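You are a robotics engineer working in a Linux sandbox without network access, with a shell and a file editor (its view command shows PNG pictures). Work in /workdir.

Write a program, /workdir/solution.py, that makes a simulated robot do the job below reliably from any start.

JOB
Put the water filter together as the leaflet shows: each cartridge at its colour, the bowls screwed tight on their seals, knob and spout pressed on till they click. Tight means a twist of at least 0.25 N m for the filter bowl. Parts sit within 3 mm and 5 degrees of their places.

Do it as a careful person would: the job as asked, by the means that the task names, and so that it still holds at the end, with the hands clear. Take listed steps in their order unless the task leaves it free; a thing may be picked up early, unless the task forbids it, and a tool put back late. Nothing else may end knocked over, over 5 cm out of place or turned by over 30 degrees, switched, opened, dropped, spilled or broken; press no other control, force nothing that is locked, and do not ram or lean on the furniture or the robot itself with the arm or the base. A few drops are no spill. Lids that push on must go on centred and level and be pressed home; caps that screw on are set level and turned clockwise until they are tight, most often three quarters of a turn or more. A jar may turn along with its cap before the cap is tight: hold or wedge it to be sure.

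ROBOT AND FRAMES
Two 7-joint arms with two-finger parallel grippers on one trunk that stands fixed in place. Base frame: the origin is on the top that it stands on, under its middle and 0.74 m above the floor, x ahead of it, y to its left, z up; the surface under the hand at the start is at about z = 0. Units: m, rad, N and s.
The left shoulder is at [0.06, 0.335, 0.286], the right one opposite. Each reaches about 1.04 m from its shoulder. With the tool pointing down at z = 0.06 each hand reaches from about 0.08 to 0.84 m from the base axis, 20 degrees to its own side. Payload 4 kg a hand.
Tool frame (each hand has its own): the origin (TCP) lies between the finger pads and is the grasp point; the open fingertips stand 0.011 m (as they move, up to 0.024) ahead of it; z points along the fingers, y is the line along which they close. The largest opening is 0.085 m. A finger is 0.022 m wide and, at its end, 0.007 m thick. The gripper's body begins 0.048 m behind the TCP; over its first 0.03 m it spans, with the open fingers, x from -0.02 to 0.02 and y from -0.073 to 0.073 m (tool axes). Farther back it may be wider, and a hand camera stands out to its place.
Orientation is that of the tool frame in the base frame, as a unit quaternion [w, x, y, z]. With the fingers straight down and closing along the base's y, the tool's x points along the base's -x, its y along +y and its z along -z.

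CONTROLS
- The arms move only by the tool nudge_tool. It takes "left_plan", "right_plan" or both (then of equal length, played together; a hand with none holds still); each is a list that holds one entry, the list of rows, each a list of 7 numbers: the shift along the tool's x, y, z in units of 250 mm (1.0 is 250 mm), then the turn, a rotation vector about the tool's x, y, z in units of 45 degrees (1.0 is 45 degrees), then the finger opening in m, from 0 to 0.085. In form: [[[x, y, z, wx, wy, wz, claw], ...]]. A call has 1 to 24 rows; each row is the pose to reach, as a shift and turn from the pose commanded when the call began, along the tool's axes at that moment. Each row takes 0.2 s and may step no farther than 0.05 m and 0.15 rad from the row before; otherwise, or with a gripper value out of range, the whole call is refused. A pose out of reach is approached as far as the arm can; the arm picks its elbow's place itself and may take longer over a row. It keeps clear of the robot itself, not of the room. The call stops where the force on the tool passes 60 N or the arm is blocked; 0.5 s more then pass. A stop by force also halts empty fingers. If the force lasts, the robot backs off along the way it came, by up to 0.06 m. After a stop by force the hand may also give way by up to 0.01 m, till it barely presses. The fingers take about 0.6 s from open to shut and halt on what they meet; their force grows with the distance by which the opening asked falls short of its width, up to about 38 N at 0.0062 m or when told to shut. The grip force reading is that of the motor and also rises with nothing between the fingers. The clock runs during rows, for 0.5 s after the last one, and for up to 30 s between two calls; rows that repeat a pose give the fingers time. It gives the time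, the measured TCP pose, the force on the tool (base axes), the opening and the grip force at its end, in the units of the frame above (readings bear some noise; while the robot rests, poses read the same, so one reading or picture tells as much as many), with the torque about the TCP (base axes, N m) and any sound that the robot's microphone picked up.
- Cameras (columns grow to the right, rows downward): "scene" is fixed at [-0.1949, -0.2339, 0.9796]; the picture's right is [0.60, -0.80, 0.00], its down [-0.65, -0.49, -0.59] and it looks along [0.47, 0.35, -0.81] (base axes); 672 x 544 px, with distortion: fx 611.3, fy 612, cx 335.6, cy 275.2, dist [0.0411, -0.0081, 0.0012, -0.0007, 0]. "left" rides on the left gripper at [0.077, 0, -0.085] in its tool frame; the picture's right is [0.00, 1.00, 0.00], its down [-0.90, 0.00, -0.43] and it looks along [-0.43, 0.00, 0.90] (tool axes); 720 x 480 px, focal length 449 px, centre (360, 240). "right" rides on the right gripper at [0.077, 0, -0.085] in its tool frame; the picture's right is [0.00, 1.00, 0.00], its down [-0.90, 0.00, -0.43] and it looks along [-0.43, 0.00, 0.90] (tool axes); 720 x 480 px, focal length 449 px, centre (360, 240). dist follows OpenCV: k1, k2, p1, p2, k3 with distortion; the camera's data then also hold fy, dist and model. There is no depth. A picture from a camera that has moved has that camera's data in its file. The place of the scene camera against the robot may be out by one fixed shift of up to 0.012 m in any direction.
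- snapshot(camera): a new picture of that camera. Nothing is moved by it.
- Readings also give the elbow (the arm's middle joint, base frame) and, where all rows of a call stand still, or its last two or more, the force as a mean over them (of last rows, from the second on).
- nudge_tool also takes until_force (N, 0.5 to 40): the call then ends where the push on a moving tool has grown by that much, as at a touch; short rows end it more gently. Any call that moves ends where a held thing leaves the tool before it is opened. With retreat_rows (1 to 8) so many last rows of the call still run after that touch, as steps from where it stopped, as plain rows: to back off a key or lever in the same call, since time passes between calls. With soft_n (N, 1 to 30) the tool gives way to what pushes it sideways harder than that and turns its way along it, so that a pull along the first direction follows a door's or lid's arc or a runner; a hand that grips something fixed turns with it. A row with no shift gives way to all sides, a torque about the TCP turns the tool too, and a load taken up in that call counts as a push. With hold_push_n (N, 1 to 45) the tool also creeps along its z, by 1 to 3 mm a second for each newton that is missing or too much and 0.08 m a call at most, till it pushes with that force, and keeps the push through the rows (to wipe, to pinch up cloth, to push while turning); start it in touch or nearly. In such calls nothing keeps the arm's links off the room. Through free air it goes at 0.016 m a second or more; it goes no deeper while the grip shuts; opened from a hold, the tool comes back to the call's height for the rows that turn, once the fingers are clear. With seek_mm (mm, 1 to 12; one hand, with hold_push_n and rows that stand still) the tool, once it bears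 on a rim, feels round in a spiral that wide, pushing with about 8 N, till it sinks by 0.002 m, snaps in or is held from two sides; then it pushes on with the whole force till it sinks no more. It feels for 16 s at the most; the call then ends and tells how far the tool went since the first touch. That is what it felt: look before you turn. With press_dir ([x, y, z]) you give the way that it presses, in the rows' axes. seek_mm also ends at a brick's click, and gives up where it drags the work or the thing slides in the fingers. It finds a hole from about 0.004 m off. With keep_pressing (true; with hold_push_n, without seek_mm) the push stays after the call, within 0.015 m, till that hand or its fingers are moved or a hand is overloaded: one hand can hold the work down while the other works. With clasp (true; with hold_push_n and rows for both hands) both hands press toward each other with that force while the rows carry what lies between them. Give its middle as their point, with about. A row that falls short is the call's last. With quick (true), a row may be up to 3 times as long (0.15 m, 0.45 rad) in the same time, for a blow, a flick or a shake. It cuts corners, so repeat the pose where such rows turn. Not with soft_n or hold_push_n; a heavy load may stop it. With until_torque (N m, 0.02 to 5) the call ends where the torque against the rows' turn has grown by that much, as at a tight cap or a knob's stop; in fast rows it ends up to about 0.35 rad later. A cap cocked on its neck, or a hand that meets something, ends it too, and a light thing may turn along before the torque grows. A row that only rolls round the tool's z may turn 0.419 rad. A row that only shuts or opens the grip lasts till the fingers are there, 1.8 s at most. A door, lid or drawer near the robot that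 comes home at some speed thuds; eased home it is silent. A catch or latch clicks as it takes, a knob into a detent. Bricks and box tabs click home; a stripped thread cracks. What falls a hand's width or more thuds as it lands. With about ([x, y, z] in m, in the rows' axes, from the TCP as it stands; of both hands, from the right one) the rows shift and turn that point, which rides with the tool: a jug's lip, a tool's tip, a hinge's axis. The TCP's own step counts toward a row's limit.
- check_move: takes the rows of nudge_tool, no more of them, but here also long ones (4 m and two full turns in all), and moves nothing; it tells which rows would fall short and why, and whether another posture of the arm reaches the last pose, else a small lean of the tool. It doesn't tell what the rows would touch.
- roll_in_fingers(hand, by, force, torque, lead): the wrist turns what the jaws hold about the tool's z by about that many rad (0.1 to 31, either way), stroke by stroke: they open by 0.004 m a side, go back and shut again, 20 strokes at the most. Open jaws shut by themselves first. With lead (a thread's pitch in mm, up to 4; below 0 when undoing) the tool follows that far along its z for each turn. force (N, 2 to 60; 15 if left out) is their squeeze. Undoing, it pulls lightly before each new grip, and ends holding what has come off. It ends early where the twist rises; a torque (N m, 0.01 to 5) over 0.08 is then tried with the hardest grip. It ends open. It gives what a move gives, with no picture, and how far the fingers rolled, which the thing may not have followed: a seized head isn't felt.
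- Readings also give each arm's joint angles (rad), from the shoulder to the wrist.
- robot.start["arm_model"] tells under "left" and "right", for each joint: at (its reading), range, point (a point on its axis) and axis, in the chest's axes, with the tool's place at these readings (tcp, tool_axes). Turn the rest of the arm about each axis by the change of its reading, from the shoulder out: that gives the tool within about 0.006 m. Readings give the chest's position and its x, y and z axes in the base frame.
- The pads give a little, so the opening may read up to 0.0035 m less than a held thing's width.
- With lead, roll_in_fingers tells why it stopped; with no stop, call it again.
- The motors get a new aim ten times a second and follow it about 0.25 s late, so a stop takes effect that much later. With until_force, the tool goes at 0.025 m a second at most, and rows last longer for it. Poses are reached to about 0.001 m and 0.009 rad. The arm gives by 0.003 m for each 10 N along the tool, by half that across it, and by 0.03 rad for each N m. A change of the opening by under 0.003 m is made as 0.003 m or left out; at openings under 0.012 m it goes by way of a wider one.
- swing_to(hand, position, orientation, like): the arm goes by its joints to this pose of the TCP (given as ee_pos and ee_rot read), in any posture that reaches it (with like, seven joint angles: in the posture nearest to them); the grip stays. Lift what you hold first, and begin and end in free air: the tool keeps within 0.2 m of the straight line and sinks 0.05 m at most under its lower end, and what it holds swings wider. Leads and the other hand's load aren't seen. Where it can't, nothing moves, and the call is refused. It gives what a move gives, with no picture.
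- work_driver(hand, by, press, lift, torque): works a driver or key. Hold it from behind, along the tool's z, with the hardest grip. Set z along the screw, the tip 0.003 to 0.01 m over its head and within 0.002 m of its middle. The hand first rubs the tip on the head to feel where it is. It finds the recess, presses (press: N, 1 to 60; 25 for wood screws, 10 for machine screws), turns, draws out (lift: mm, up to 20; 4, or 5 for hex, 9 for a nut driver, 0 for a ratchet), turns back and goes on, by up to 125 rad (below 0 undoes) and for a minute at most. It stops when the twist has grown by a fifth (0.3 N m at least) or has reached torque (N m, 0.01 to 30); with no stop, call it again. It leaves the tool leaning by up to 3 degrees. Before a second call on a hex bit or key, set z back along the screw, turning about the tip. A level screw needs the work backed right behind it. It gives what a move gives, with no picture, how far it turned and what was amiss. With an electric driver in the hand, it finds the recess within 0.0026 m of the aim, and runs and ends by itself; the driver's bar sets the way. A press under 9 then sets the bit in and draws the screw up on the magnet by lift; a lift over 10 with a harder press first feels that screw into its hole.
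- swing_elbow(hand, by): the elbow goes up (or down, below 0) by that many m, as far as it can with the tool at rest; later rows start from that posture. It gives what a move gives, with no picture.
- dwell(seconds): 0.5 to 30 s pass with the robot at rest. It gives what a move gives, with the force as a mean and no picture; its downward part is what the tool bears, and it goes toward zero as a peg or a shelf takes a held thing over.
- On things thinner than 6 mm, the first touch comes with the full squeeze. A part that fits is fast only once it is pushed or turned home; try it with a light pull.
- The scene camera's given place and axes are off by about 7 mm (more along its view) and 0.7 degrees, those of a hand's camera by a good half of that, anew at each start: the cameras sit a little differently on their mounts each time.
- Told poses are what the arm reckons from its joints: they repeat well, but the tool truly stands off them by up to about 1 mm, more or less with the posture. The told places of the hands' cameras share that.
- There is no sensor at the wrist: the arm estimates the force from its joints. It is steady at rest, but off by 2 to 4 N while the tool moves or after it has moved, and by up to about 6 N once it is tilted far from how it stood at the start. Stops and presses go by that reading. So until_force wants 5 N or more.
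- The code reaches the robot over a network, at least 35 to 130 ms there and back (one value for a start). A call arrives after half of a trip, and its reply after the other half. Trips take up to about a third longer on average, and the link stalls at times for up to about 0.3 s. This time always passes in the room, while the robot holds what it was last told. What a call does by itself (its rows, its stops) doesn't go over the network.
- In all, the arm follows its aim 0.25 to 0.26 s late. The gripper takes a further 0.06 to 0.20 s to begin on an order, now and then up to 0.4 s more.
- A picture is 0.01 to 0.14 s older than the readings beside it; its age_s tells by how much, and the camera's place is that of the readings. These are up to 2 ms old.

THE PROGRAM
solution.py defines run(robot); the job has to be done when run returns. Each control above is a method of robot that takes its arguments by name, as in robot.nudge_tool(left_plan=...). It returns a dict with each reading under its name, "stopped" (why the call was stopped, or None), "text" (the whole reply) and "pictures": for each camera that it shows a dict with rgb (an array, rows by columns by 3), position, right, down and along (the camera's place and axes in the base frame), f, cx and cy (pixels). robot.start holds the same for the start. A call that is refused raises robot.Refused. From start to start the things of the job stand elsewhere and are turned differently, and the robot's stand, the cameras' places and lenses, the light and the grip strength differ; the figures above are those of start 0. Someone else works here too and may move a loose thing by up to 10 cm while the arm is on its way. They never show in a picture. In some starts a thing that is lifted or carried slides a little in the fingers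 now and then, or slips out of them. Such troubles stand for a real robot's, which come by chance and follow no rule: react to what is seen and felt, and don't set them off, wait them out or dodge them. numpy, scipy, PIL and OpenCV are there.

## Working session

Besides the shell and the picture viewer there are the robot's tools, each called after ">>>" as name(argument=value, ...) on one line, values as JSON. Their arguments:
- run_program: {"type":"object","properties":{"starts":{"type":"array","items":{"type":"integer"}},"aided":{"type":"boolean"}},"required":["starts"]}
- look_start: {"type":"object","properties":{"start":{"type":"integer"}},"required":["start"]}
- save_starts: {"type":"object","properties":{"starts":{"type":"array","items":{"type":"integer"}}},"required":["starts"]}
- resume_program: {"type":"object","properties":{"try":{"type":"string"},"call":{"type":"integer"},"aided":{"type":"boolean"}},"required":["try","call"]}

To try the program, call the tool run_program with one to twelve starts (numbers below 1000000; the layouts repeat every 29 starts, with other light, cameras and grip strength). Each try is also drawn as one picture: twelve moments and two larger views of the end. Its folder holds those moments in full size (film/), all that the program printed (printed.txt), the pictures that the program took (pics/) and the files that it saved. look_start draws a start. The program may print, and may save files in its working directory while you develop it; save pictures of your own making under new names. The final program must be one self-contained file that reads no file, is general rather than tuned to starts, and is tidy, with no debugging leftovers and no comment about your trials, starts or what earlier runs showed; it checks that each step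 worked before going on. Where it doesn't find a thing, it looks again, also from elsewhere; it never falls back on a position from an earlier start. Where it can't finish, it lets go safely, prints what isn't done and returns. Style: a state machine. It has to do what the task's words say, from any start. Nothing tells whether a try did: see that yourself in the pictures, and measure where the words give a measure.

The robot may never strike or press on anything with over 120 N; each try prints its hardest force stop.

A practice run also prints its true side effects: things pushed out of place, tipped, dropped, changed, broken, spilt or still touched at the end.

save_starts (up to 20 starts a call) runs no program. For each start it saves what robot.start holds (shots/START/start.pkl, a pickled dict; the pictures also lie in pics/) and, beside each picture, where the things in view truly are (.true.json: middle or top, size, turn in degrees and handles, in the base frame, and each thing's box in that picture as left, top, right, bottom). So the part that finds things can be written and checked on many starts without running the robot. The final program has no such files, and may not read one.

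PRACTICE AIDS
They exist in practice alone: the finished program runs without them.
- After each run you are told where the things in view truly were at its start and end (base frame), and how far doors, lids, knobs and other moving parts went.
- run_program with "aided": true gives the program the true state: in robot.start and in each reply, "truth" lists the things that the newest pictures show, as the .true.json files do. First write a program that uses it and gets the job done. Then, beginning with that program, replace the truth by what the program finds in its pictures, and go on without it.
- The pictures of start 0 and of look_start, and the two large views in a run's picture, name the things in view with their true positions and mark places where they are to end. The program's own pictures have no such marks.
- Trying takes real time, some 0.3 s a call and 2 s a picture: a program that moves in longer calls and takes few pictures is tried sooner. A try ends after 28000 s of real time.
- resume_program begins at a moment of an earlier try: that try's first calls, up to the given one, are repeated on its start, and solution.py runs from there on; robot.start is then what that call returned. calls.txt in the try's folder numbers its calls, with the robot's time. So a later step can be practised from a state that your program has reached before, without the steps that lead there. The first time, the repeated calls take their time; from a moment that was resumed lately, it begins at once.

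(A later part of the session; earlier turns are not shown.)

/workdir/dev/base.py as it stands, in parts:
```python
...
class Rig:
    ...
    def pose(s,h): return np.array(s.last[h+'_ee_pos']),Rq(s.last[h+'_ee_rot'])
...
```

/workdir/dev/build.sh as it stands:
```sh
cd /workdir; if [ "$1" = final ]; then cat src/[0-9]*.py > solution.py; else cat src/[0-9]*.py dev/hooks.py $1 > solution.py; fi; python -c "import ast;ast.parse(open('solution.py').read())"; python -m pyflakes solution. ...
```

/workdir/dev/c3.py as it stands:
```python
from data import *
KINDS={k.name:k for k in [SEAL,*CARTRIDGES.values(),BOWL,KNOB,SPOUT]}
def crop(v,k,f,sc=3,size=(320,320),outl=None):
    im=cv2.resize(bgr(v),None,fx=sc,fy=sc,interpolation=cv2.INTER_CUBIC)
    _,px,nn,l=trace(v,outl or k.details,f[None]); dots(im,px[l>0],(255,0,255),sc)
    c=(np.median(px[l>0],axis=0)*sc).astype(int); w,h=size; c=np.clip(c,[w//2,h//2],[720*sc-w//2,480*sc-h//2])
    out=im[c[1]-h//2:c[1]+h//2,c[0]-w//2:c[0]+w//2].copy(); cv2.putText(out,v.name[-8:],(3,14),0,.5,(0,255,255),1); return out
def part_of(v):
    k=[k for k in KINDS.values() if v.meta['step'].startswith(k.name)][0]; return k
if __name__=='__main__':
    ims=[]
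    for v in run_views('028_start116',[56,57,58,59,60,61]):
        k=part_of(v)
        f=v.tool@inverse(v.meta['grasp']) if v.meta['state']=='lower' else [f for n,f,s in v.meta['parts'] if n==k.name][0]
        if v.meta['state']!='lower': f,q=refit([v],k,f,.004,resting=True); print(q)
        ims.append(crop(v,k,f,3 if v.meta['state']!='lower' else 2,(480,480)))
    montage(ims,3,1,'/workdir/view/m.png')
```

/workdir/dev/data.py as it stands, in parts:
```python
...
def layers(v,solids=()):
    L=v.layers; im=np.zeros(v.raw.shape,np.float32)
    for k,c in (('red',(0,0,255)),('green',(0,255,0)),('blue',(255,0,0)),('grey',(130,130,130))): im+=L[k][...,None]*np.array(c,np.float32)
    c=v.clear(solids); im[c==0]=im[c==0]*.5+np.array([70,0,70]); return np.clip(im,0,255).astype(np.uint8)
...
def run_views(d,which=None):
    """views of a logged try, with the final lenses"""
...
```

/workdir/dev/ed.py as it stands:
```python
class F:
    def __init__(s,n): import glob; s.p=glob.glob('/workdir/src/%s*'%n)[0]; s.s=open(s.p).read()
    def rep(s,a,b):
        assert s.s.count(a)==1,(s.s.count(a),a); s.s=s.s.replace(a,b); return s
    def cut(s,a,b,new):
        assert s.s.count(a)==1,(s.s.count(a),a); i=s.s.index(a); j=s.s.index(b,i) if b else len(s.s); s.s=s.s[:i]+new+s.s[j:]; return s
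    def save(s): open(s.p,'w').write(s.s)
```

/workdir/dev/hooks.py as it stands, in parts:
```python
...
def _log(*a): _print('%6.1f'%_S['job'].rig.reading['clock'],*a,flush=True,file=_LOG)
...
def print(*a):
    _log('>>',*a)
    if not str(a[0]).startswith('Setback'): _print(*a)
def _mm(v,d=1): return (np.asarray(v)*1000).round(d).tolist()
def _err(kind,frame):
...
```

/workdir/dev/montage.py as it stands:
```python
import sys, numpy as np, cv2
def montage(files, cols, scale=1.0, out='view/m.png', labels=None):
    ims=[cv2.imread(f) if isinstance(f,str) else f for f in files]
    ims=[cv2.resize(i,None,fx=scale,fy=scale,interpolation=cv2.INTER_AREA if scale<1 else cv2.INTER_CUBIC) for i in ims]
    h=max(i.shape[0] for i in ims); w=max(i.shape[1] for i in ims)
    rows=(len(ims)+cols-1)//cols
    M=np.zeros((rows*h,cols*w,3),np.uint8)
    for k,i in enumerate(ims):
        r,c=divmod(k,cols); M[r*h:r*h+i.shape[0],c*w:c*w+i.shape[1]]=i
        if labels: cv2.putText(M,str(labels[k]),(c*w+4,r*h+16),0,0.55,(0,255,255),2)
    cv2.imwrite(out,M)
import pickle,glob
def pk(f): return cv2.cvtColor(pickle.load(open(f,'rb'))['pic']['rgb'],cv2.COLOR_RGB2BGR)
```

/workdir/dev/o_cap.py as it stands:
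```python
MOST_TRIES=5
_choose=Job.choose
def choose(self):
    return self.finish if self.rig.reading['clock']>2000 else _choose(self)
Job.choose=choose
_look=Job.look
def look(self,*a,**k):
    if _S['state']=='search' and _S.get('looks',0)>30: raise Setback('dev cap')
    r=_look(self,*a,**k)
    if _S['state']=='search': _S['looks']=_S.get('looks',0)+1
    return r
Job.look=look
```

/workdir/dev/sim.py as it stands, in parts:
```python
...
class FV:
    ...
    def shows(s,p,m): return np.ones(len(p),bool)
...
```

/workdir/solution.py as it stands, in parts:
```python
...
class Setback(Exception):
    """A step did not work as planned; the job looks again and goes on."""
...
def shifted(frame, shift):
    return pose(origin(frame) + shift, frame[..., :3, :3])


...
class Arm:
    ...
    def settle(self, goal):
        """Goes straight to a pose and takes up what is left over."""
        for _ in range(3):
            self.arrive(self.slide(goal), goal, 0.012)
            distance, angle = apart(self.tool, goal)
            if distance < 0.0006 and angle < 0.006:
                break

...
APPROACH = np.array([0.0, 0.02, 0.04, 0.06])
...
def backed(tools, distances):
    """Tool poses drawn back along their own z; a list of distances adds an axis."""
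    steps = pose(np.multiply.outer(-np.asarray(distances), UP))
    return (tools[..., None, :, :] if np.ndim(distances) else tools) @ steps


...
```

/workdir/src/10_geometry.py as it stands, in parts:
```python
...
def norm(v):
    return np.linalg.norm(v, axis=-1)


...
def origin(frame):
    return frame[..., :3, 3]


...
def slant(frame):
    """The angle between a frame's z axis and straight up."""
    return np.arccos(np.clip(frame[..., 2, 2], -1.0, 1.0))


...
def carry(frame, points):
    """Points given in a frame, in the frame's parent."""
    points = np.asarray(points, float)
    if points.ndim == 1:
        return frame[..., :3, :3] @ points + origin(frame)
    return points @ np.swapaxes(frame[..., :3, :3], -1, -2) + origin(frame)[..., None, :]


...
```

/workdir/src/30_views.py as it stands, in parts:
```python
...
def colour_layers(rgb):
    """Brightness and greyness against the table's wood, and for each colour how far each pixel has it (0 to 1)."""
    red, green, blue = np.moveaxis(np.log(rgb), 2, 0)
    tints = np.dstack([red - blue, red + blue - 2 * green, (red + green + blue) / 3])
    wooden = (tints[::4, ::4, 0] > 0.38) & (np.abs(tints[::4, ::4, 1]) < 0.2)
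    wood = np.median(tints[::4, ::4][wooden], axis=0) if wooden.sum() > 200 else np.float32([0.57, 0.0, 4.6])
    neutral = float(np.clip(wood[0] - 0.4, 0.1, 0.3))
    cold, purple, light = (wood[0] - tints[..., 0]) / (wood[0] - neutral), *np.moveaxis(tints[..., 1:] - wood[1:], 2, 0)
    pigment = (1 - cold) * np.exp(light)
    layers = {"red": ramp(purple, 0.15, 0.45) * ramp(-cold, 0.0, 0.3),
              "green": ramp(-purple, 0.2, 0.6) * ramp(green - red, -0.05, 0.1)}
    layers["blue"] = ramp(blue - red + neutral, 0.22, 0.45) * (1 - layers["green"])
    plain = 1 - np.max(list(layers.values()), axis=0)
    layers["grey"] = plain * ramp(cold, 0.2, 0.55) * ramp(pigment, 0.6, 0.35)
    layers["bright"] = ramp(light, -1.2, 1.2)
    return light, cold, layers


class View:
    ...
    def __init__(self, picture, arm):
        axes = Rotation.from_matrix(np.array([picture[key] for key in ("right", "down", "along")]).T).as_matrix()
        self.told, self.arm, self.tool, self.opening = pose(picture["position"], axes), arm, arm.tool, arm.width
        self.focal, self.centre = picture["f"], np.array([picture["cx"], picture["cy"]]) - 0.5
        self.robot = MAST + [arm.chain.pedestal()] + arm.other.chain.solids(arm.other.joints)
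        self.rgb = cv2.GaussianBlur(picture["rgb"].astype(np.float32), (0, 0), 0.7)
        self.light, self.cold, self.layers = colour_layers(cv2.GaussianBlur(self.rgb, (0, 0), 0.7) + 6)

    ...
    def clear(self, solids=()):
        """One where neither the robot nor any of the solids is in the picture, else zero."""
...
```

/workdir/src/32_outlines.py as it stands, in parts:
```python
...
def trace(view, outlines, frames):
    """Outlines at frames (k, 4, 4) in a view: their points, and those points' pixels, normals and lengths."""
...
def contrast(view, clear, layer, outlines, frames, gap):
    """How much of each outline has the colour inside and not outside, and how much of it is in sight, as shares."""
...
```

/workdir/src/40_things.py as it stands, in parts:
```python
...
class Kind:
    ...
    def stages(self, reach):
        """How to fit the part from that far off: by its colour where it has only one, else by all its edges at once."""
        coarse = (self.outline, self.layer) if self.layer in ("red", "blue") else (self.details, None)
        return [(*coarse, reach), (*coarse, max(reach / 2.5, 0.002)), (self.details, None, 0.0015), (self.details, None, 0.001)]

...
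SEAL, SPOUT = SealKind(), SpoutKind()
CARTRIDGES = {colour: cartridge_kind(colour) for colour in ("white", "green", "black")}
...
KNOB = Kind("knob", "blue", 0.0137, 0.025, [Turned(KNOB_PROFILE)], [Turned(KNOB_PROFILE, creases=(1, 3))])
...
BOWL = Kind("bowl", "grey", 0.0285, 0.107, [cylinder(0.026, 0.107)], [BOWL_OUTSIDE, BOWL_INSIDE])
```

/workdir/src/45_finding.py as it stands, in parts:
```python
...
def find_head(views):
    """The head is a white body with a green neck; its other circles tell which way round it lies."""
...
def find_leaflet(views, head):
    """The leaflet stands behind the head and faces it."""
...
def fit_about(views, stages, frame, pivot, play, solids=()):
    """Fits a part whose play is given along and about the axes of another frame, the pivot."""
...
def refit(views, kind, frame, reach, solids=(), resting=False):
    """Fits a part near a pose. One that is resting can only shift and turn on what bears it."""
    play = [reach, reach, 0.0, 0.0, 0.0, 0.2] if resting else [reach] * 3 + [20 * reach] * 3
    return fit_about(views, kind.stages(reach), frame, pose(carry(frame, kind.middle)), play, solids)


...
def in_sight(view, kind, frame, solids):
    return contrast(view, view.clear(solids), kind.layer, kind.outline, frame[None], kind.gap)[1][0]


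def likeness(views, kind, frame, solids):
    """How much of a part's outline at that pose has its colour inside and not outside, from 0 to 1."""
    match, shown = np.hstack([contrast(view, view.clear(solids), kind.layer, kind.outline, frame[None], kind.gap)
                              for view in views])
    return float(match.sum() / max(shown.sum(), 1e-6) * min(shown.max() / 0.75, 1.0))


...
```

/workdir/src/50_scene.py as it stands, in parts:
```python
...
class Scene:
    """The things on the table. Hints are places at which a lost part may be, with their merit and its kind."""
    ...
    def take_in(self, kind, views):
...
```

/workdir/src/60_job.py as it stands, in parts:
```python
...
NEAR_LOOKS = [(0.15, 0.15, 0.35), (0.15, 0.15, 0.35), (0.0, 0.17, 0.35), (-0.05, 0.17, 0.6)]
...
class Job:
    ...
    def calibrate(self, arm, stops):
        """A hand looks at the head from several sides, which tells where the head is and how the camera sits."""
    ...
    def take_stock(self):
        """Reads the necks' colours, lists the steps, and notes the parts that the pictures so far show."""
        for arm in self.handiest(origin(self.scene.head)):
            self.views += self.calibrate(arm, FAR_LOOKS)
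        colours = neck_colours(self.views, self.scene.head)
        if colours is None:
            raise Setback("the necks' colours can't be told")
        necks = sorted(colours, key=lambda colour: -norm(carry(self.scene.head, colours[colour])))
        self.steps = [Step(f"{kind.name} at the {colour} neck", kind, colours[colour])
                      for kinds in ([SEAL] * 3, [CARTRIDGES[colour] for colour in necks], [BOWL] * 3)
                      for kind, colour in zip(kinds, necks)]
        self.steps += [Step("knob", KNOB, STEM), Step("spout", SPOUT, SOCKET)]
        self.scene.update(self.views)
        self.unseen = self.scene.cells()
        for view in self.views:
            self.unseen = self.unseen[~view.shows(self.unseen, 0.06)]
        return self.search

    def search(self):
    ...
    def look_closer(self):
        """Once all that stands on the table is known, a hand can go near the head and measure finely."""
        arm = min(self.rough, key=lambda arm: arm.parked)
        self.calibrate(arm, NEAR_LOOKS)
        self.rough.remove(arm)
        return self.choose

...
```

```bash
cd /workdir; cat dev/sim.py; cat dev/ld.py; cat dev/data.py
```

```text
# whole job on the kinematic robot with vision replaced by the truth
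from kin import *
from v4 import shot_truth
import lib as L
KINDS={k.name:k for k in [SEAL,*CARTRIDGES.values(),BOWL,KNOB,SPOUT]}
HEADS=pickle.load(open('/workdir/dev/heads.pkl','rb'))
def world(n,rng=None):
    T=list({(t['name'],tuple(t['centre'])):t for t in shot_truth(n)}.values()); W={'parts':[]}
    get=lambda s:[t for t in T if s in t['name']]
    l=get('leaflet')[0]; W['leaflet']=pose(np.array(l['centre'])*[1,1,0],spin(np.radians(l['yaw'])))
    sp=get('spout')[0]; b=pose(np.array(sp['centre'])*[1,1,0],spin(np.radians(sp['yaw']-90)))@pose([-.154-.031,0,0])
    if get('board'): t=get('board')[0]; b=pose(np.array(t['centre'])*[1,1,0],spin(np.radians(t['yaw'])))@pose([-.032,0,0])
    W['board']=b
    P=[(SEAL,b@pose(x+SHOULDER*UP)) for x in BOSSES]
    for c,k in CARTRIDGES.items(): P.append((k,pose(np.array(get(c)[0]['centre'])*[1,1,0])))
    for t in get('bowl'):
        c=np.array(t['centre'])
        P.append((BOWL,(pose(c*[1,1,0]+BOWL.radius*UP,spin(np.radians(t['yaw']+90))@lean(-np.pi/2)) if 60<t['tilt']<120 else pose(c,lean(np.radians(t['tilt']))))@pose(-BOWL.middle)))
    P.append((KNOB,pose(np.array(get('knob')[0]['centre'])*[1,1,0]) if get('knob') else b@pose([.23,-.03,0])))
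    P.append((SPOUT,b@IN_HOLDER)); W['parts']=P
    if n in HEADS: W['head']=HEADS[n]
    else:
        C=[pose([x,y,0],spin(-np.pi/2)) for x in (.345,.395) for y in (.09,.14,.19,.24)]
        W['head']=max(C,key=lambda H:min(clearance(carry(f,k.balls()[:,:3]),k.balls()[:,3],head_solids(H)) for k,f in P)-.05*abs(carry(inverse(H),origin(b))[0]))
    if rng is not None:
        i=rng.integers(3,10); k,f=P[i]
        for _ in range(50):
            c=carry(f,k.middle)*[1,1,0]; a=rng.uniform(0,7); g=pose(c+rng.uniform(.04,.1)*np.array([np.cos(a),np.sin(a),0]),spin(rng.normal()*.6))@pose(-c)@f
            S=head_solids(W['head'])+board_solids(b)+leaflet_solids(W['leaflet'])+MAST+[s for j,(q,h) in enumerate(P) if j!=i for s in q.solids(h)]+[Rod([.06,y,0],[.06,y,.3],.06) for y in(-.335,.335)]
            if clearance(carry(g,k.balls()[:,:3]),k.balls()[:,3],S)>.01 and carry(g,k.middle)[0]>0: P[i]=(k,g); break
    return W
class FV:
    def __init__(s,arm): s.arm=arm; s.camera=arm.tool@CAMERA_MOUNT
    def shows(s,p,m): return np.ones(len(p),bool)
    def move(s,c): pass
def simulate(n,seed=None,verbose=False,edit=None):
    W=world(n,None if seed is None else np.random.default_rng(seed))
    if edit: edit(W)
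    k=Kin(n); j=Job(k); out=[]; S=j.scene; stats=dict(wall=1,hand=1)
    Arm.snapshot=lambda s:FV(s)
    L.find_head=lambda v:W['head']; L.find_leaflet=lambda v,h:W['leaflet']; L.fit=lambda v,s,f,*a,**kk:(W['head'],1.)
    L.neck_colours=lambda v,h:dict(zip(('white','green','black'),NECKS))
    def update(s,views):
        if s.board is None:
            s.board=W['board']
            for p,(q,f) in zip(s.parts,W['parts']): p.frame=f
    Scene.update=update; Scene.follow_board=lambda s,v:None
    L.measure=lambda v,kind,f,s:(1.,f,True); L.in_sight=lambda *a:0; L.fit_in_hand=lambda v,t,kind,f:f; L.sits=lambda *a:True; L.hangs=lambda *a:False
    def say(*a):
        out.append(a[0])
        if verbose: print('   >>',*a)
    L.print=say
    real=Block(W['head'],[-1.5,.394,0],[1.5,1,1.2]); put=k.put
    def watch(h,q):
        q0=k.r[h+'_joint angles']; Q=np.linspace(q0,q,8) if watch.swing else q[None]; put(h,q); c=k.ch[h]
        stats['wall']=min(stats['wall'],clearance(c.link_balls(Q),.055,[real]).min())
        B=hand_balls(.085); stats['hand']=min(stats['hand'],clearance(carry(c.forward(Q)[0],B[:,:3]),B[:,3],[real]).min())
    watch.swing=False; k.put=watch
    def feel(s,goal,force=6):
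        short=0.012 if state[0]=='lower' else 0.008 if state[0] in('screw','snap_on') and s.opening==0 else 0
        s.arrive(s.slide(raised(goal,short),0.004),raised(goal,short)); return short
    Arm.feel=feel; state=['']
    f=j.survey; bad=0; t0=time.process_time(); notes=[]
    while f and bad<4:
        state[0]=f.__name__; t1=time.process_time()
        k.width=HANDLING[j.step.kind].width if j.step and state[0] in('pick','bring','lower') else 0
        try:
            g=f()
            if state[0]=='plan':
                m=j.move; note='%s %s tilt %.0f %s cpu %.0f'%(j.step.name,m.arm.name,np.degrees(np.arctan2(-m.grasp[0,2],-m.grasp[2,2])),'' if j.on_head(m.target) else 'STAGING',time.process_time()-t1)
                if verbose: print('  ',note)
                if not j.on_head(m.target): notes.append('staged '+j.step.kind.name)
            f=g
        except Setback as e:
            say('%s: %s'%(state[0],e)); bad+=1
            if j.step: j.step.part.troubles+=1
            f=j.recover
    print(n,seed,'t %.0f cpu %.0f swings %d wall %.3f hand %.3f'%(k.r['clock'],time.process_time()-t0,k.swings,stats['wall'],stats['hand']),notes,[o for o in out if 'put together' not in o],flush=True)
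    return j
if __name__=='__main__':
    for a in sys.argv[1:]:
        if a!='-v': simulate(*[int(x) for x in a.split(':')],verbose='-v' in sys.argv)
from kin import *
KINDS={k.name:k for k in [SEAL,*CARTRIDGES.values(),BOWL,KNOB,SPOUT]}
class FV:
    def __init__(s,arm): s.arm=arm; s.camera=arm.tool@CAMERA_MOUNT
def job_at(d,i):
    d=glob.glob('/workdir/runs/'+d+'*')[0]; M=pickle.load(open(d+'/meta.pkl','rb')); x=M[i]
    k=Kin(int(d.split('start')[-1])%29); j=Job(k); S=j.scene
    for h in HANDS: k.put(h,np.array(x['last'][h+'_joint angles']))
    j.rig.reading=dict(k.r)
    j.heads={j.rig.arms[h]:H for h,H in x['heads'].items()}; S.head=x['heads']['left']; S.leaflet=x['leaflet']; S.board=x['board']
    for p,(n,f,s) in zip(S.parts,x['parts']): p.frame,p.seated=f,s
    j.rig.arms[x['hand']].other.parked=True
    if x['step']:
        kind=[q for q in KINDS.values() if x['step'].startswith(q.name)][0]
        place=STEM if kind is KNOB else SOCKET if kind is SPOUT else NECKS[['white','green','black'].index(x['step'].split()[-2])]
        j.step=Step(x['step'],kind,place); cam=np.array(x['pic']['position']); al=np.array(x['pic']['along'])
        j.step.part=min([p for p in S.parts if p.kind is kind and p.frame is not None and not p.seated],key=lambda p:-unit(p.middle-cam)@al,default=None)
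    j.x=x; return j
import sys,glob,pickle,os,time; sys.path.insert(0,'/workdir/dev')
from fake import lib,Fake
from montage import montage
m=lib(); globals().update({k:v for k,v in m.__dict__.items() if not k.startswith('__')})
def rig_of(start):
    class R: 
        class Refused(Exception): pass
    r=R(); r.start=start; return Rig(r)
def rig_for(d):
    n=int(d.rstrip('/').split('start')[-1]); f=d+'/start.pkl'
    return rig_of(pickle.load(open(f if os.path.exists(f) else '/workdir/shots/%d/start.pkl'%(n%29),'rb')))
def load(rig,f):
    D=pickle.load(open(f,'rb')); hand='left' if f[-7]=='l' else 'right'
    rig.reading={**rig.reading,**D['last']}
    v=View(D['pic'],rig.arms[hand]); v.truth=D.get('truth') or []; v.raw=D['pic']['rgb']; v.name=f.split('/')[-1][:-4]
    return v
def bgr(v): return cv2.cvtColor(v.raw,cv2.COLOR_RGB2BGR)
def layers(v,solids=()):
    L=v.layers; im=np.zeros(v.raw.shape,np.float32)
    for k,c in (('red',(0,0,255)),('green',(0,255,0)),('blue',(255,0,0)),('grey',(130,130,130))): im+=L[k][...,None]*np.array(c,np.float32)
    c=v.clear(solids); im[c==0]=im[c==0]*.5+np.array([70,0,70]); return np.clip(im,0,255).astype(np.uint8)
def dots(im,uv,col=(255,0,255),sc=1):
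    for u in np.reshape(uv,(-1,2)):
        if np.all(np.abs(u)<5000): cv2.circle(im,(int(round((u[0]+.5)*sc-.5)),int(round((u[1]+.5)*sc-.5))),0 if sc==1 else 1,col,-1)
    return im
def run_views(d,which=None):
    """views of a logged try, with the final lenses"""
    d=glob.glob('/workdir/runs/'+d+'*')[0]; r=rig_for(d); M=pickle.load(open(d+'/meta.pkl','rb'))
    files=sorted([f for f in glob.glob(d+'/pics/*.png') if not os.path.basename(f).startswith('000_')],key=lambda f:int(os.path.basename(f).split('_')[0]))
    assert len(files)>=len(M),(len(files),len(M))
    for x in M: r.arms[x['hand']].lens=x['lens']
    for i,(x,f) in enumerate(zip(M,files)):
        if which is None or (which(x) if callable(which) else i in which):
            r.reading={**r.reading,**x['last']}; rgb=cv2.cvtColor(cv2.imread(f),cv2.COLOR_BGR2RGB)
            v=View({**x['pic'],'rgb':rgb},r.arms[x['hand']]); v.raw=rgb; v.truth=x['truth']; v.meta=x; v.name='%s#%d'%(d.split('/')[-1],i); v.index=i
            yield v
```

```bash
cd /workdir/dev; cat > /tmp/e1.py <<'EOF'
from ed import F
F('30').rep('''    """Brightness and greyness against the table's wood, and for each colour how far each pixel has it (0 to 1)."""''','''    """Brightness against the table's wood, and for each colour how far each pixel has it (0 to 1)."""''')\
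 .rep('''    cold, purple, light = (wood[0] - tints[..., 0]) / (wood[0] - neutral), *np.moveaxis(tints[..., 1:] - wood[1:], 2, 0)
''','''    cold = (wood[0] - tints[..., 0]) / (wood[0] - neutral)
    purple, light = tints[..., 1] - wood[1], tints[..., 2] - wood[2]
''').rep('return light, cold, layers','return light, layers').rep('self.light, self.cold, self.layers','self.light, self.layers').save()
F('60').rep('''            self.unseen = self.unseen[~view.shows(self.unseen, 0.06)]
        return self.search''','''            self.unseen = self.unseen[~view.shows(self.unseen, 0.06)]
        self.views.clear()
        return self.search''').rep('''        self.calibrate(arm, NEAR_LOOKS)
''','''        self.calibrate(arm, NEAR_LOOKS).clear()
''').save()
EOF
PYTHONPATH=. python /tmp/e1.py; cat fake.py | head -30
cat > mem.py <<'EOF'
from data import *
import tracemalloc,resource
def peak(name,f):
    tracemalloc.start(); t=time.process_time(); r=f(); print(name,'peak %.0f MB'%(tracemalloc.get_traced_memory()[1]/1e6),'t %.1f'%(time.process_time()-t),'rss',resource.getrusage(0).ru_maxrss//1000); tracemalloc.stop(); return r
V=peak('views',lambda:list(run_views('036_start186',range(8))))
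print({k:l.dtype for k,l in V[0].layers.items()},V[0].light.dtype)
h=peak('head',lambda:find_head(V[:3]))
l=peak('leaflet',lambda:find_leaflet(V[:3],h))
S=Scene(V[0].arm.rig); S.head,S.leaflet=h,l
for k in [SEAL,*CARTRIDGES.values(),BOWL,KNOB]:
    peak(k.name,lambda:S.take_in(k,V[:7]))
EOF
python mem.py
```

```text
import pickle,sys,glob,time
def lib(parts=None):
    ns={'__name__':'lib'}
    import types
    m=types.ModuleType('lib'); sys.modules['lib']=m
    for f in sorted(glob.glob('/workdir/src/[0-9]*.py')):
        exec(compile(open(f).read(),f,'exec'),m.__dict__)
    return m
class Fake:
    class Refused(Exception): pass
    def __init__(s,i): s.start=pickle.load(open(f'/workdir/shots/{i}/start.pkl','rb'))
views peak 129 MB t 0.3 rss 233
{'red': dtype('float32'), 'green': dtype('float32'), 'blue': dtype('float32'), 'grey': dtype('float32'), 'bright': dtype('float32')} float32
head peak 7 MB t 1.0 rss 234
leaflet peak 66 MB t 0.5 rss 290
seal peak 121 MB t 3.5 rss 337
white cartridge peak 101 MB t 33.9 rss 337
green cartridge peak 18 MB t 7.5 rss 337
black cartridge peak 111 MB t 35.3 rss 337
bowl peak 91 MB t 60.6 rss 337
knob peak 11 MB t 5.0 rss 337
```

```bash
cd /workdir/dev; cat > /tmp/e1.py <<'EOF'
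from ed import F
F('32').rep('''as shares."""
    _, pixels, normals, lengths = trace(view, outlines, frames)
''','''as shares."""
    if len(frames) > BATCH:
        return np.hstack([contrast(view, clear, layer, outlines, frames[i:i + BATCH], gap)
                          for i in range(0, len(frames), BATCH)])
    _, pixels, normals, lengths = trace(view, outlines, frames)
''').rep('''
class Turned:''','''
BATCH = 1000


class Turned:''').save()
EOF
PYTHONPATH=. python /tmp/e1.py; python mem.py; head -12 ../src/32*
```

```text
views peak 129 MB t 0.3 rss 234
{'red': dtype('float32'), 'green': dtype('float32'), 'blue': dtype('float32'), 'grey': dtype('float32'), 'bright': dtype('float32')} float32
head peak 7 MB t 1.0 rss 234
leaflet peak 10 MB t 0.3 rss 234
seal peak 19 MB t 3.7 rss 235
white cartridge peak 26 MB t 32.1 rss 245
green cartridge peak 18 MB t 7.6 rss 245
black cartridge peak 28 MB t 34.6 rss 247
bowl peak 27 MB t 58.0 rss 247
knob peak 11 MB t 4.8 rss 247
# ---------------------------------------------------------------- outlines
# An outline, seen from eyes (k, 1, 3) given in its own frame, returns its points, their outward directions and the
# stretch of outline that each stands for, which is nil where the point is hidden.

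BATCH = 1000


class Turned:
    """A body turned about z. Its profile lists (radius, height) with the material on the left.

    The corners listed as creases show where both their faces do, or from all sides if the body is clear.
    """
```

```bash
cd /workdir; for s in 188 195 197; do echo == $s; grep -n -B12 -A3 "Setback" runs/036_start$s/log.txt | cut -c1-170; done; cat dev/c9.py; cat dev/c6.py
```

```text
== 188
109- 445.9    swing 
110- 448.8    swing 
111- 451.5    swing 
112- 457.3    sits share 0.86 moved 2.0 0.4 home err [1.0, 0.4, -0.0] tilt 0/0
113- 457.3    refit 1 share 0.86 moved 2.0 err [-0.3, 1.2, -1.4] tilt 0/0
114- 457.3 examine [white cartridge at the white neck] #41
115- 466.8    measure 2 0.87 
116- 466.8    err [-0.8, 1.0, 0.0] tilt 0/0
117- 466.8 plan  #43
118- 466.8    left hold [0.0, 0.0, 90.0] tilt -0 on head cpu 0.7
119- 466.8 pick  #43
120- 474.5    refit 1 share 0.22 moved 0.8 err [0.0, 1.0, 0.0] tilt 0/0
121: 474.5 >> Setback in pick: the white cartridge is not where it was.
122- 474.5 recover  #44
123- 477.7 examine [white cartridge at the white neck] #44
124- 486.0    measure 2 0.89 
== 195
105- 488.1    swing 
106- 493.4    sits share 0.88 moved 0.4 6.9 home err [-0.5, -0.2, -0.2] tilt 0/0
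107- 493.4    refit 1 share 0.88 moved 0.6 err [-0.8, -0.4, -0.3] tilt 7/0
108- 496.8    sits share 0.65 moved 1.9 0.6 home err [-0.5, -0.2, -0.2] tilt 0/0
109- 496.8    refit 1 share 0.65 moved 1.9 err [-1.1, -0.9, -1.8] tilt 1/0
110- 496.8 examine [white cartridge at the white neck] #39
111- 506.8    measure 2 0.87 
112- 506.8    err [-1.1, -0.7, 0.0] tilt 0/0
113- 506.8 plan  #41
114- 506.8    left hold [0.0, 0.0, 90.0] tilt -0 on head cpu 0.8
115- 506.8 pick  #41
116- 518.6    refit 1 share 0.09 moved 0.6 err [-0.7, -0.2, 0.0] tilt 0/0
117: 518.6 >> Setback in pick: the white cartridge is not where it was.
118- 518.6 recover  #42
119- 521.7 examine [white cartridge at the white neck] #42
120- 528.6    measure 2 0.91 
== 197
129- 465.0    refit 1 share 0.80 moved 2.1 err [-0.1, 0.0, -1.7] tilt 1/0
130- 465.0 examine [white cartridge at the white neck] #40
131- 471.4    swing 
132- 474.7    swing 
133- 478.0    swing 
134- 487.1    measure 2 0.87 
135- 487.1    err [0.8, 0.9, 0.0] tilt 0/0
136- 487.1 plan  #42
137- 487.1    left hold [0.0, 0.0, 85.0] tilt -30 on head cpu 0.8
138- 487.1 pick  #42
139- 493.9    refit 1 share 1.00 moved 0.6 err [1.5, 0.7, 0.0] tilt 0/0
140- 499.8    feel short 16.3 z 98.8
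141: 499.8 >> Setback in pick: the fingers met something on their way to the white cartridge.
142- 499.8 recover  #43
143- 502.9 examine [white cartridge at the white neck] #43
144- 510.0    measure 2 0.89 
from e1 import *
ims=[]
for a in sys.argv[1:]:
    d,ii=a.split(':')
    for v in run_views(d,[int(i) for i in ii.split(',')]):
        k=part_of(v)
        f=v.tool@inverse(v.meta['grasp']) if v.meta['state']=='lower' else min([f for n,f,s in v.meta['parts'] if n==k.name and f is not None and not s],key=lambda f:norm(carry(f,k.middle)-origin(v.tool)))
        ims.append(crop(v,k,f,2 if v.meta['state']!='lower' else 1.5 and 2,(500,620)))
montage(ims,3,1 if len(ims)<4 else .85,'/workdir/view/m.png')
from c3 import *
ims=[]
for a in sys.argv[1:]:
    d,ii=a.split(':')
    for v in run_views(d,[int(i) for i in ii.split(',')]):
        im=bgr(v); cv2.putText(im,v.name[-8:]+' '+v.meta['state'],(3,18),0,.6,(0,255,255),2); ims.append(im)
montage(ims,3 if len(ims)>4 else 2,0.7 if len(ims)>4 else 1,'/workdir/view/m.png')
```

```bash
cd /workdir/dev; python c6.py 036_start188:43 036_start195:41 036_start197:42,43 && echo ok; grep -h -A1 "^ *[0-9.]* pick" ../runs/036_*/log.txt | grep refit | awk '{print $5}' | sort -n | head -30 | tr '\n' ' '
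```

```text
ok
0.09 0.20 0.22 0.56 0.68 0.72 0.74 0.75 0.75 0.76 0.77 0.77 0.77 0.78 0.79 0.80 0.81 0.81 0.81 0.81 0.81 0.81 0.82 0.82 0.83 0.83 0.84 0.84 0.84 0.84 
```

View /workdir/view/m.png

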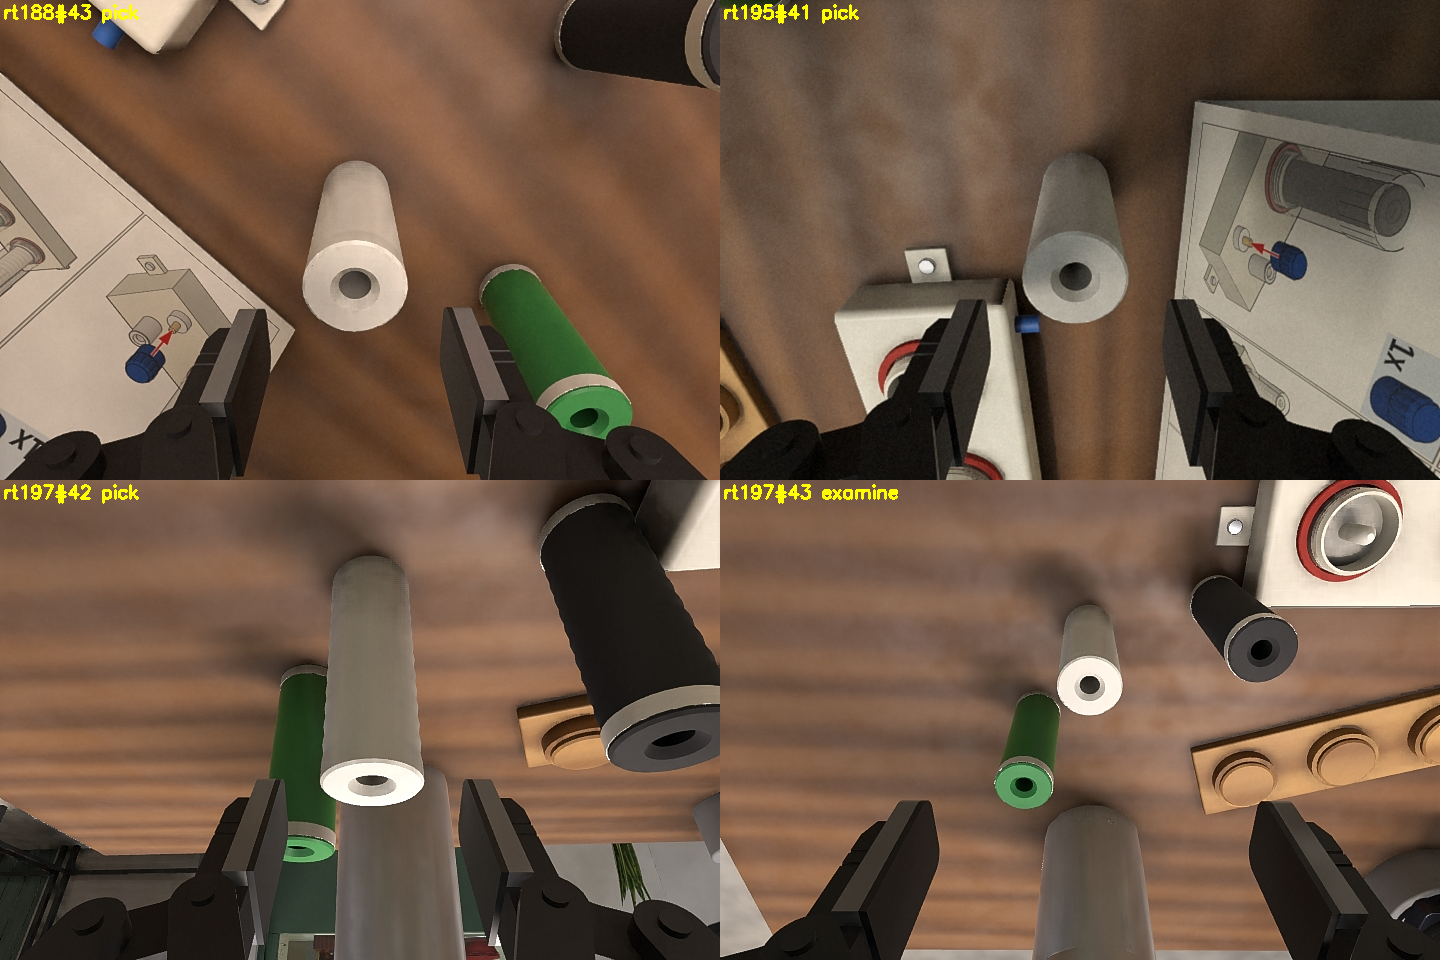

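```bash
cd /workdir/dev; cat > q5.py <<'EOF'
from e1 import *
ims=[]
for a in ['036_start188:43','036_start195:41']:
    d,ii=a.split(':')
    for v in run_views(d,[int(ii)]):
        k=part_of(v)
        f=[f for n,f,s in v.meta['parts'] if n==k.name][0]
        for rest in (True,False):
            g,sh=refit([v],k,f,0.004,(),resting=rest); print(rest,sh,(origin(g)-origin(f))*1000,np.degrees(slant(g)),likeness([v],k,g,()))
            ims.append(crop(v,k,g,3,(500,620)))
        ims.append(crop(v,k,f,3,(500,620)))
montage(ims,3,.85,'/workdir/view/m.png')
EOF
python q5.py
```

```text
True 0.29105224406312574 [0.81884037 0.04940333 0.        ] 0.0 0.998732791790262
False 0.8924194538718112 [-0.16520951 -0.07990396  1.66754054] 0.37621239095387937 0.9997321120022556
True 0.10554539659808537 [0.33218781 0.53211743 0.        ] 8.537736462515939e-07 0.9843028500413412
False 0.817987709487516 [0.24969262 0.96291505 1.4732558 ] 0.20513435914753275 0.9814628621377215
```

```bash
cd /workdir/dev; cat e1.py | head -30; cat > q6.py <<'EOF'
from e1 import *
R={}
for d in sorted(glob.glob('/workdir/runs/036_*')):
    if '190' in d: continue
    for v in run_views(d.split('/')[-1],lambda x:x['state']=='pick'):
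        k=part_of(v)
        if k is SPOUT: continue
        F=[f for n,f,s in v.meta['parts'] if n==k.name and f is not None and not s]
        f=min(F,key=lambda f:norm(carry(f,k.middle)-origin(v.tool)))
        tt=[t for t in v.truth if k.name in t['name']]
        if not tt or in_sight(v,k,f,())<.35: continue
        c=np.array(min(tt,key=lambda t:norm(carry(f,k.middle)-t['centre']))['centre'])
        row=[norm((carry(f,k.middle)-c)[:2])]
        for z in (0,0.0005,0.001):
            g,sh=fit_about([v],k.stages(0.004),f,pose(carry(f,k.middle)),[.004,.004,z,0,0,.2])
            row+=[norm((carry(g,k.middle)-c)[:2]),sh]
        R.setdefault(k.name,[]).append(row)
for n,r in R.items():
    r=np.array(r); r=r[r[:,0]<.005]; print(n,len(r),'before %.2f/%.2f'%(r[:,0].mean()*1e3,r[:,0].max()*1e3),*['| %.2f/%.2f share min %.2f'%(r[:,i].mean()*1e3,r[:,i].max()*1e3,r[:,i+1].min()) for i in (1,3,5)])
EOF
python q6.py
```

```text
# errors of the fits at pick and in the hand
from c3 import *
RUNS=['031_start%d'%n for n in range(145,157)]+['030_start116','030_start119','030_start117','030_start118','030_start121','030_start122']
def err(v,k,f):
    c=carry(f,[.0285,0,.0755] if k is SPOUT else k.middle); tt=[t for t in v.truth if k.name in t['name']]
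    if not tt: return None
    t=min(tt,key=lambda t:norm(c-t['centre'])); T=t['tilt']; a=np.degrees(slant(f))
    return np.append((c-t['centre'])*1000,min(abs(a-T),abs(180-a-T)))
def stats(name,R):
    R=np.array(R); d=norm(R[:,:3]); print('%-22s n %d  |d| med %.1f p90 %.1f max %.1f  tilt med %.1f max %.1f'%(name,len(R),np.median(d),np.percentile(d,90),d.max(),np.median(R[:,3]),R[:,3].max()))
if __name__=='__main__':
  want=sys.argv[1]; S={}
  for d in RUNS:
    last=-9
    for v in run_views(d,lambda x:x['step'] and want in x['step'] and x['state'] in sys.argv[2:]):
        k=part_of(v); st=v.meta['state']; first=v.index!=last+1 or st!=lst; last=v.index; lst=st
        if st=='lower':
            if not first: continue
            f0=v.tool@inverse(v.meta['grasp']); f=fit_in_hand(v,k,f0); q=0
        else:
            f0=min([f for n,f,s in v.meta['parts'] if n==k.name and f is not None and not s],key=lambda f:norm(carry(f,k.middle)-origin(v.tool)))
            f,q=refit([v],k,f0,.004,resting=True)
        e0,e=err(v,k,f0),err(v,k,f)
        if e is None or norm(e0[:3])>30: continue
        S.setdefault(st+' before',[]).append(e0); S.setdefault(st+' after',[]).append(e)
        if norm(e[:3])>2.6 or e[3]>3 or st=='pick' and q<.5: print(v.name[4:],k.name[:5],st,'%.2f'%q,e0.round(1),e.round(1))
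  for n,R in S.items(): stats(n,R)
seal 33 before 0.82/1.94 | 1.04/2.00 share min 0.80 | 1.02/2.35 share min 0.83 | 1.02/2.47 share min 0.83
white cartridge 14 before 1.04/1.80 | 1.34/2.77 share min 0.02 | 1.24/2.38 share min 0.23 | 1.28/2.54 share min 0.70
green cartridge 11 before 1.04/2.08 | 0.93/2.33 share min 0.90 | 0.85/2.29 share min 0.85 | 0.87/2.12 share min 0.89
black cartridge 11 before 0.85/1.99 | 0.98/3.25 share min 0.68 | 0.78/1.63 share min 0.85 | 0.76/1.55 share min 0.85
bowl 36 before 1.04/2.66 | 1.10/1.77 share min 0.71 | 1.03/2.18 share min 0.68 | 1.02/2.25 share min 0.70
knob 11 before 1.15/2.94 | 0.91/1.86 share min 0.58 | 0.86/1.90 share min 0.88 | 0.85/1.91 share min 0.83
```

```bash
cd /workdir/dev; cat > /tmp/e1.py <<'EOF'
from ed import F
F('45').rep('''def sits(view,''','''def offset_from(view, kind, frame, solids):
    """How far sideways of a frame a close view shows the resting part; None if it isn't thereabouts."""
    middle = carry(frame, kind.middle)
    seen, share = fit_about([view], kind.stages(0.004), frame, pose(middle), [0.004, 0.004, 0.001, 0.0, 0.0, 0.2], solids)
    near = share > 0.3 and norm((origin(seen) - origin(frame))[:2]) < 0.005
    return (carry(seen, kind.middle) - middle) * [1, 1, 0] if near else None


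def sits(view,''').save()
F('60').cut('''            seen, share = refit([view], kind, frame, 0.004''','''        arm.settle(backed(frame @ grasp, APPROACH[-1] - 0.01))''','''            if (offset := offset_from(view, kind, frame, clutter)) is None:
                raise Setback(f"the {kind.name} is not where it was")
            frame = part.frame = shifted(frame, offset)
''').save()
EOF
PYTHONPATH=. python /tmp/e1.py; cat >> hooks.py <<'EOF'
_off=offset_from
def offset_from(view,kind,frame,solids):
    r=_off(view,kind,frame,solids); _log('   offset',None if r is None else _mm(r),_err(kind,shifted(frame,0 if r is None else r))); return r
EOF
cd ..; sh dev/build.sh dev/o_cap.py; python -c "
import importlib.util,os
os.chdir('/tmp'); s=importlib.util.spec_from_file_location('s','/workdir/solution.py'); m=importlib.util.module_from_spec(s); s.loader.exec_module(m); print('ok')"
```

```text
ok
```

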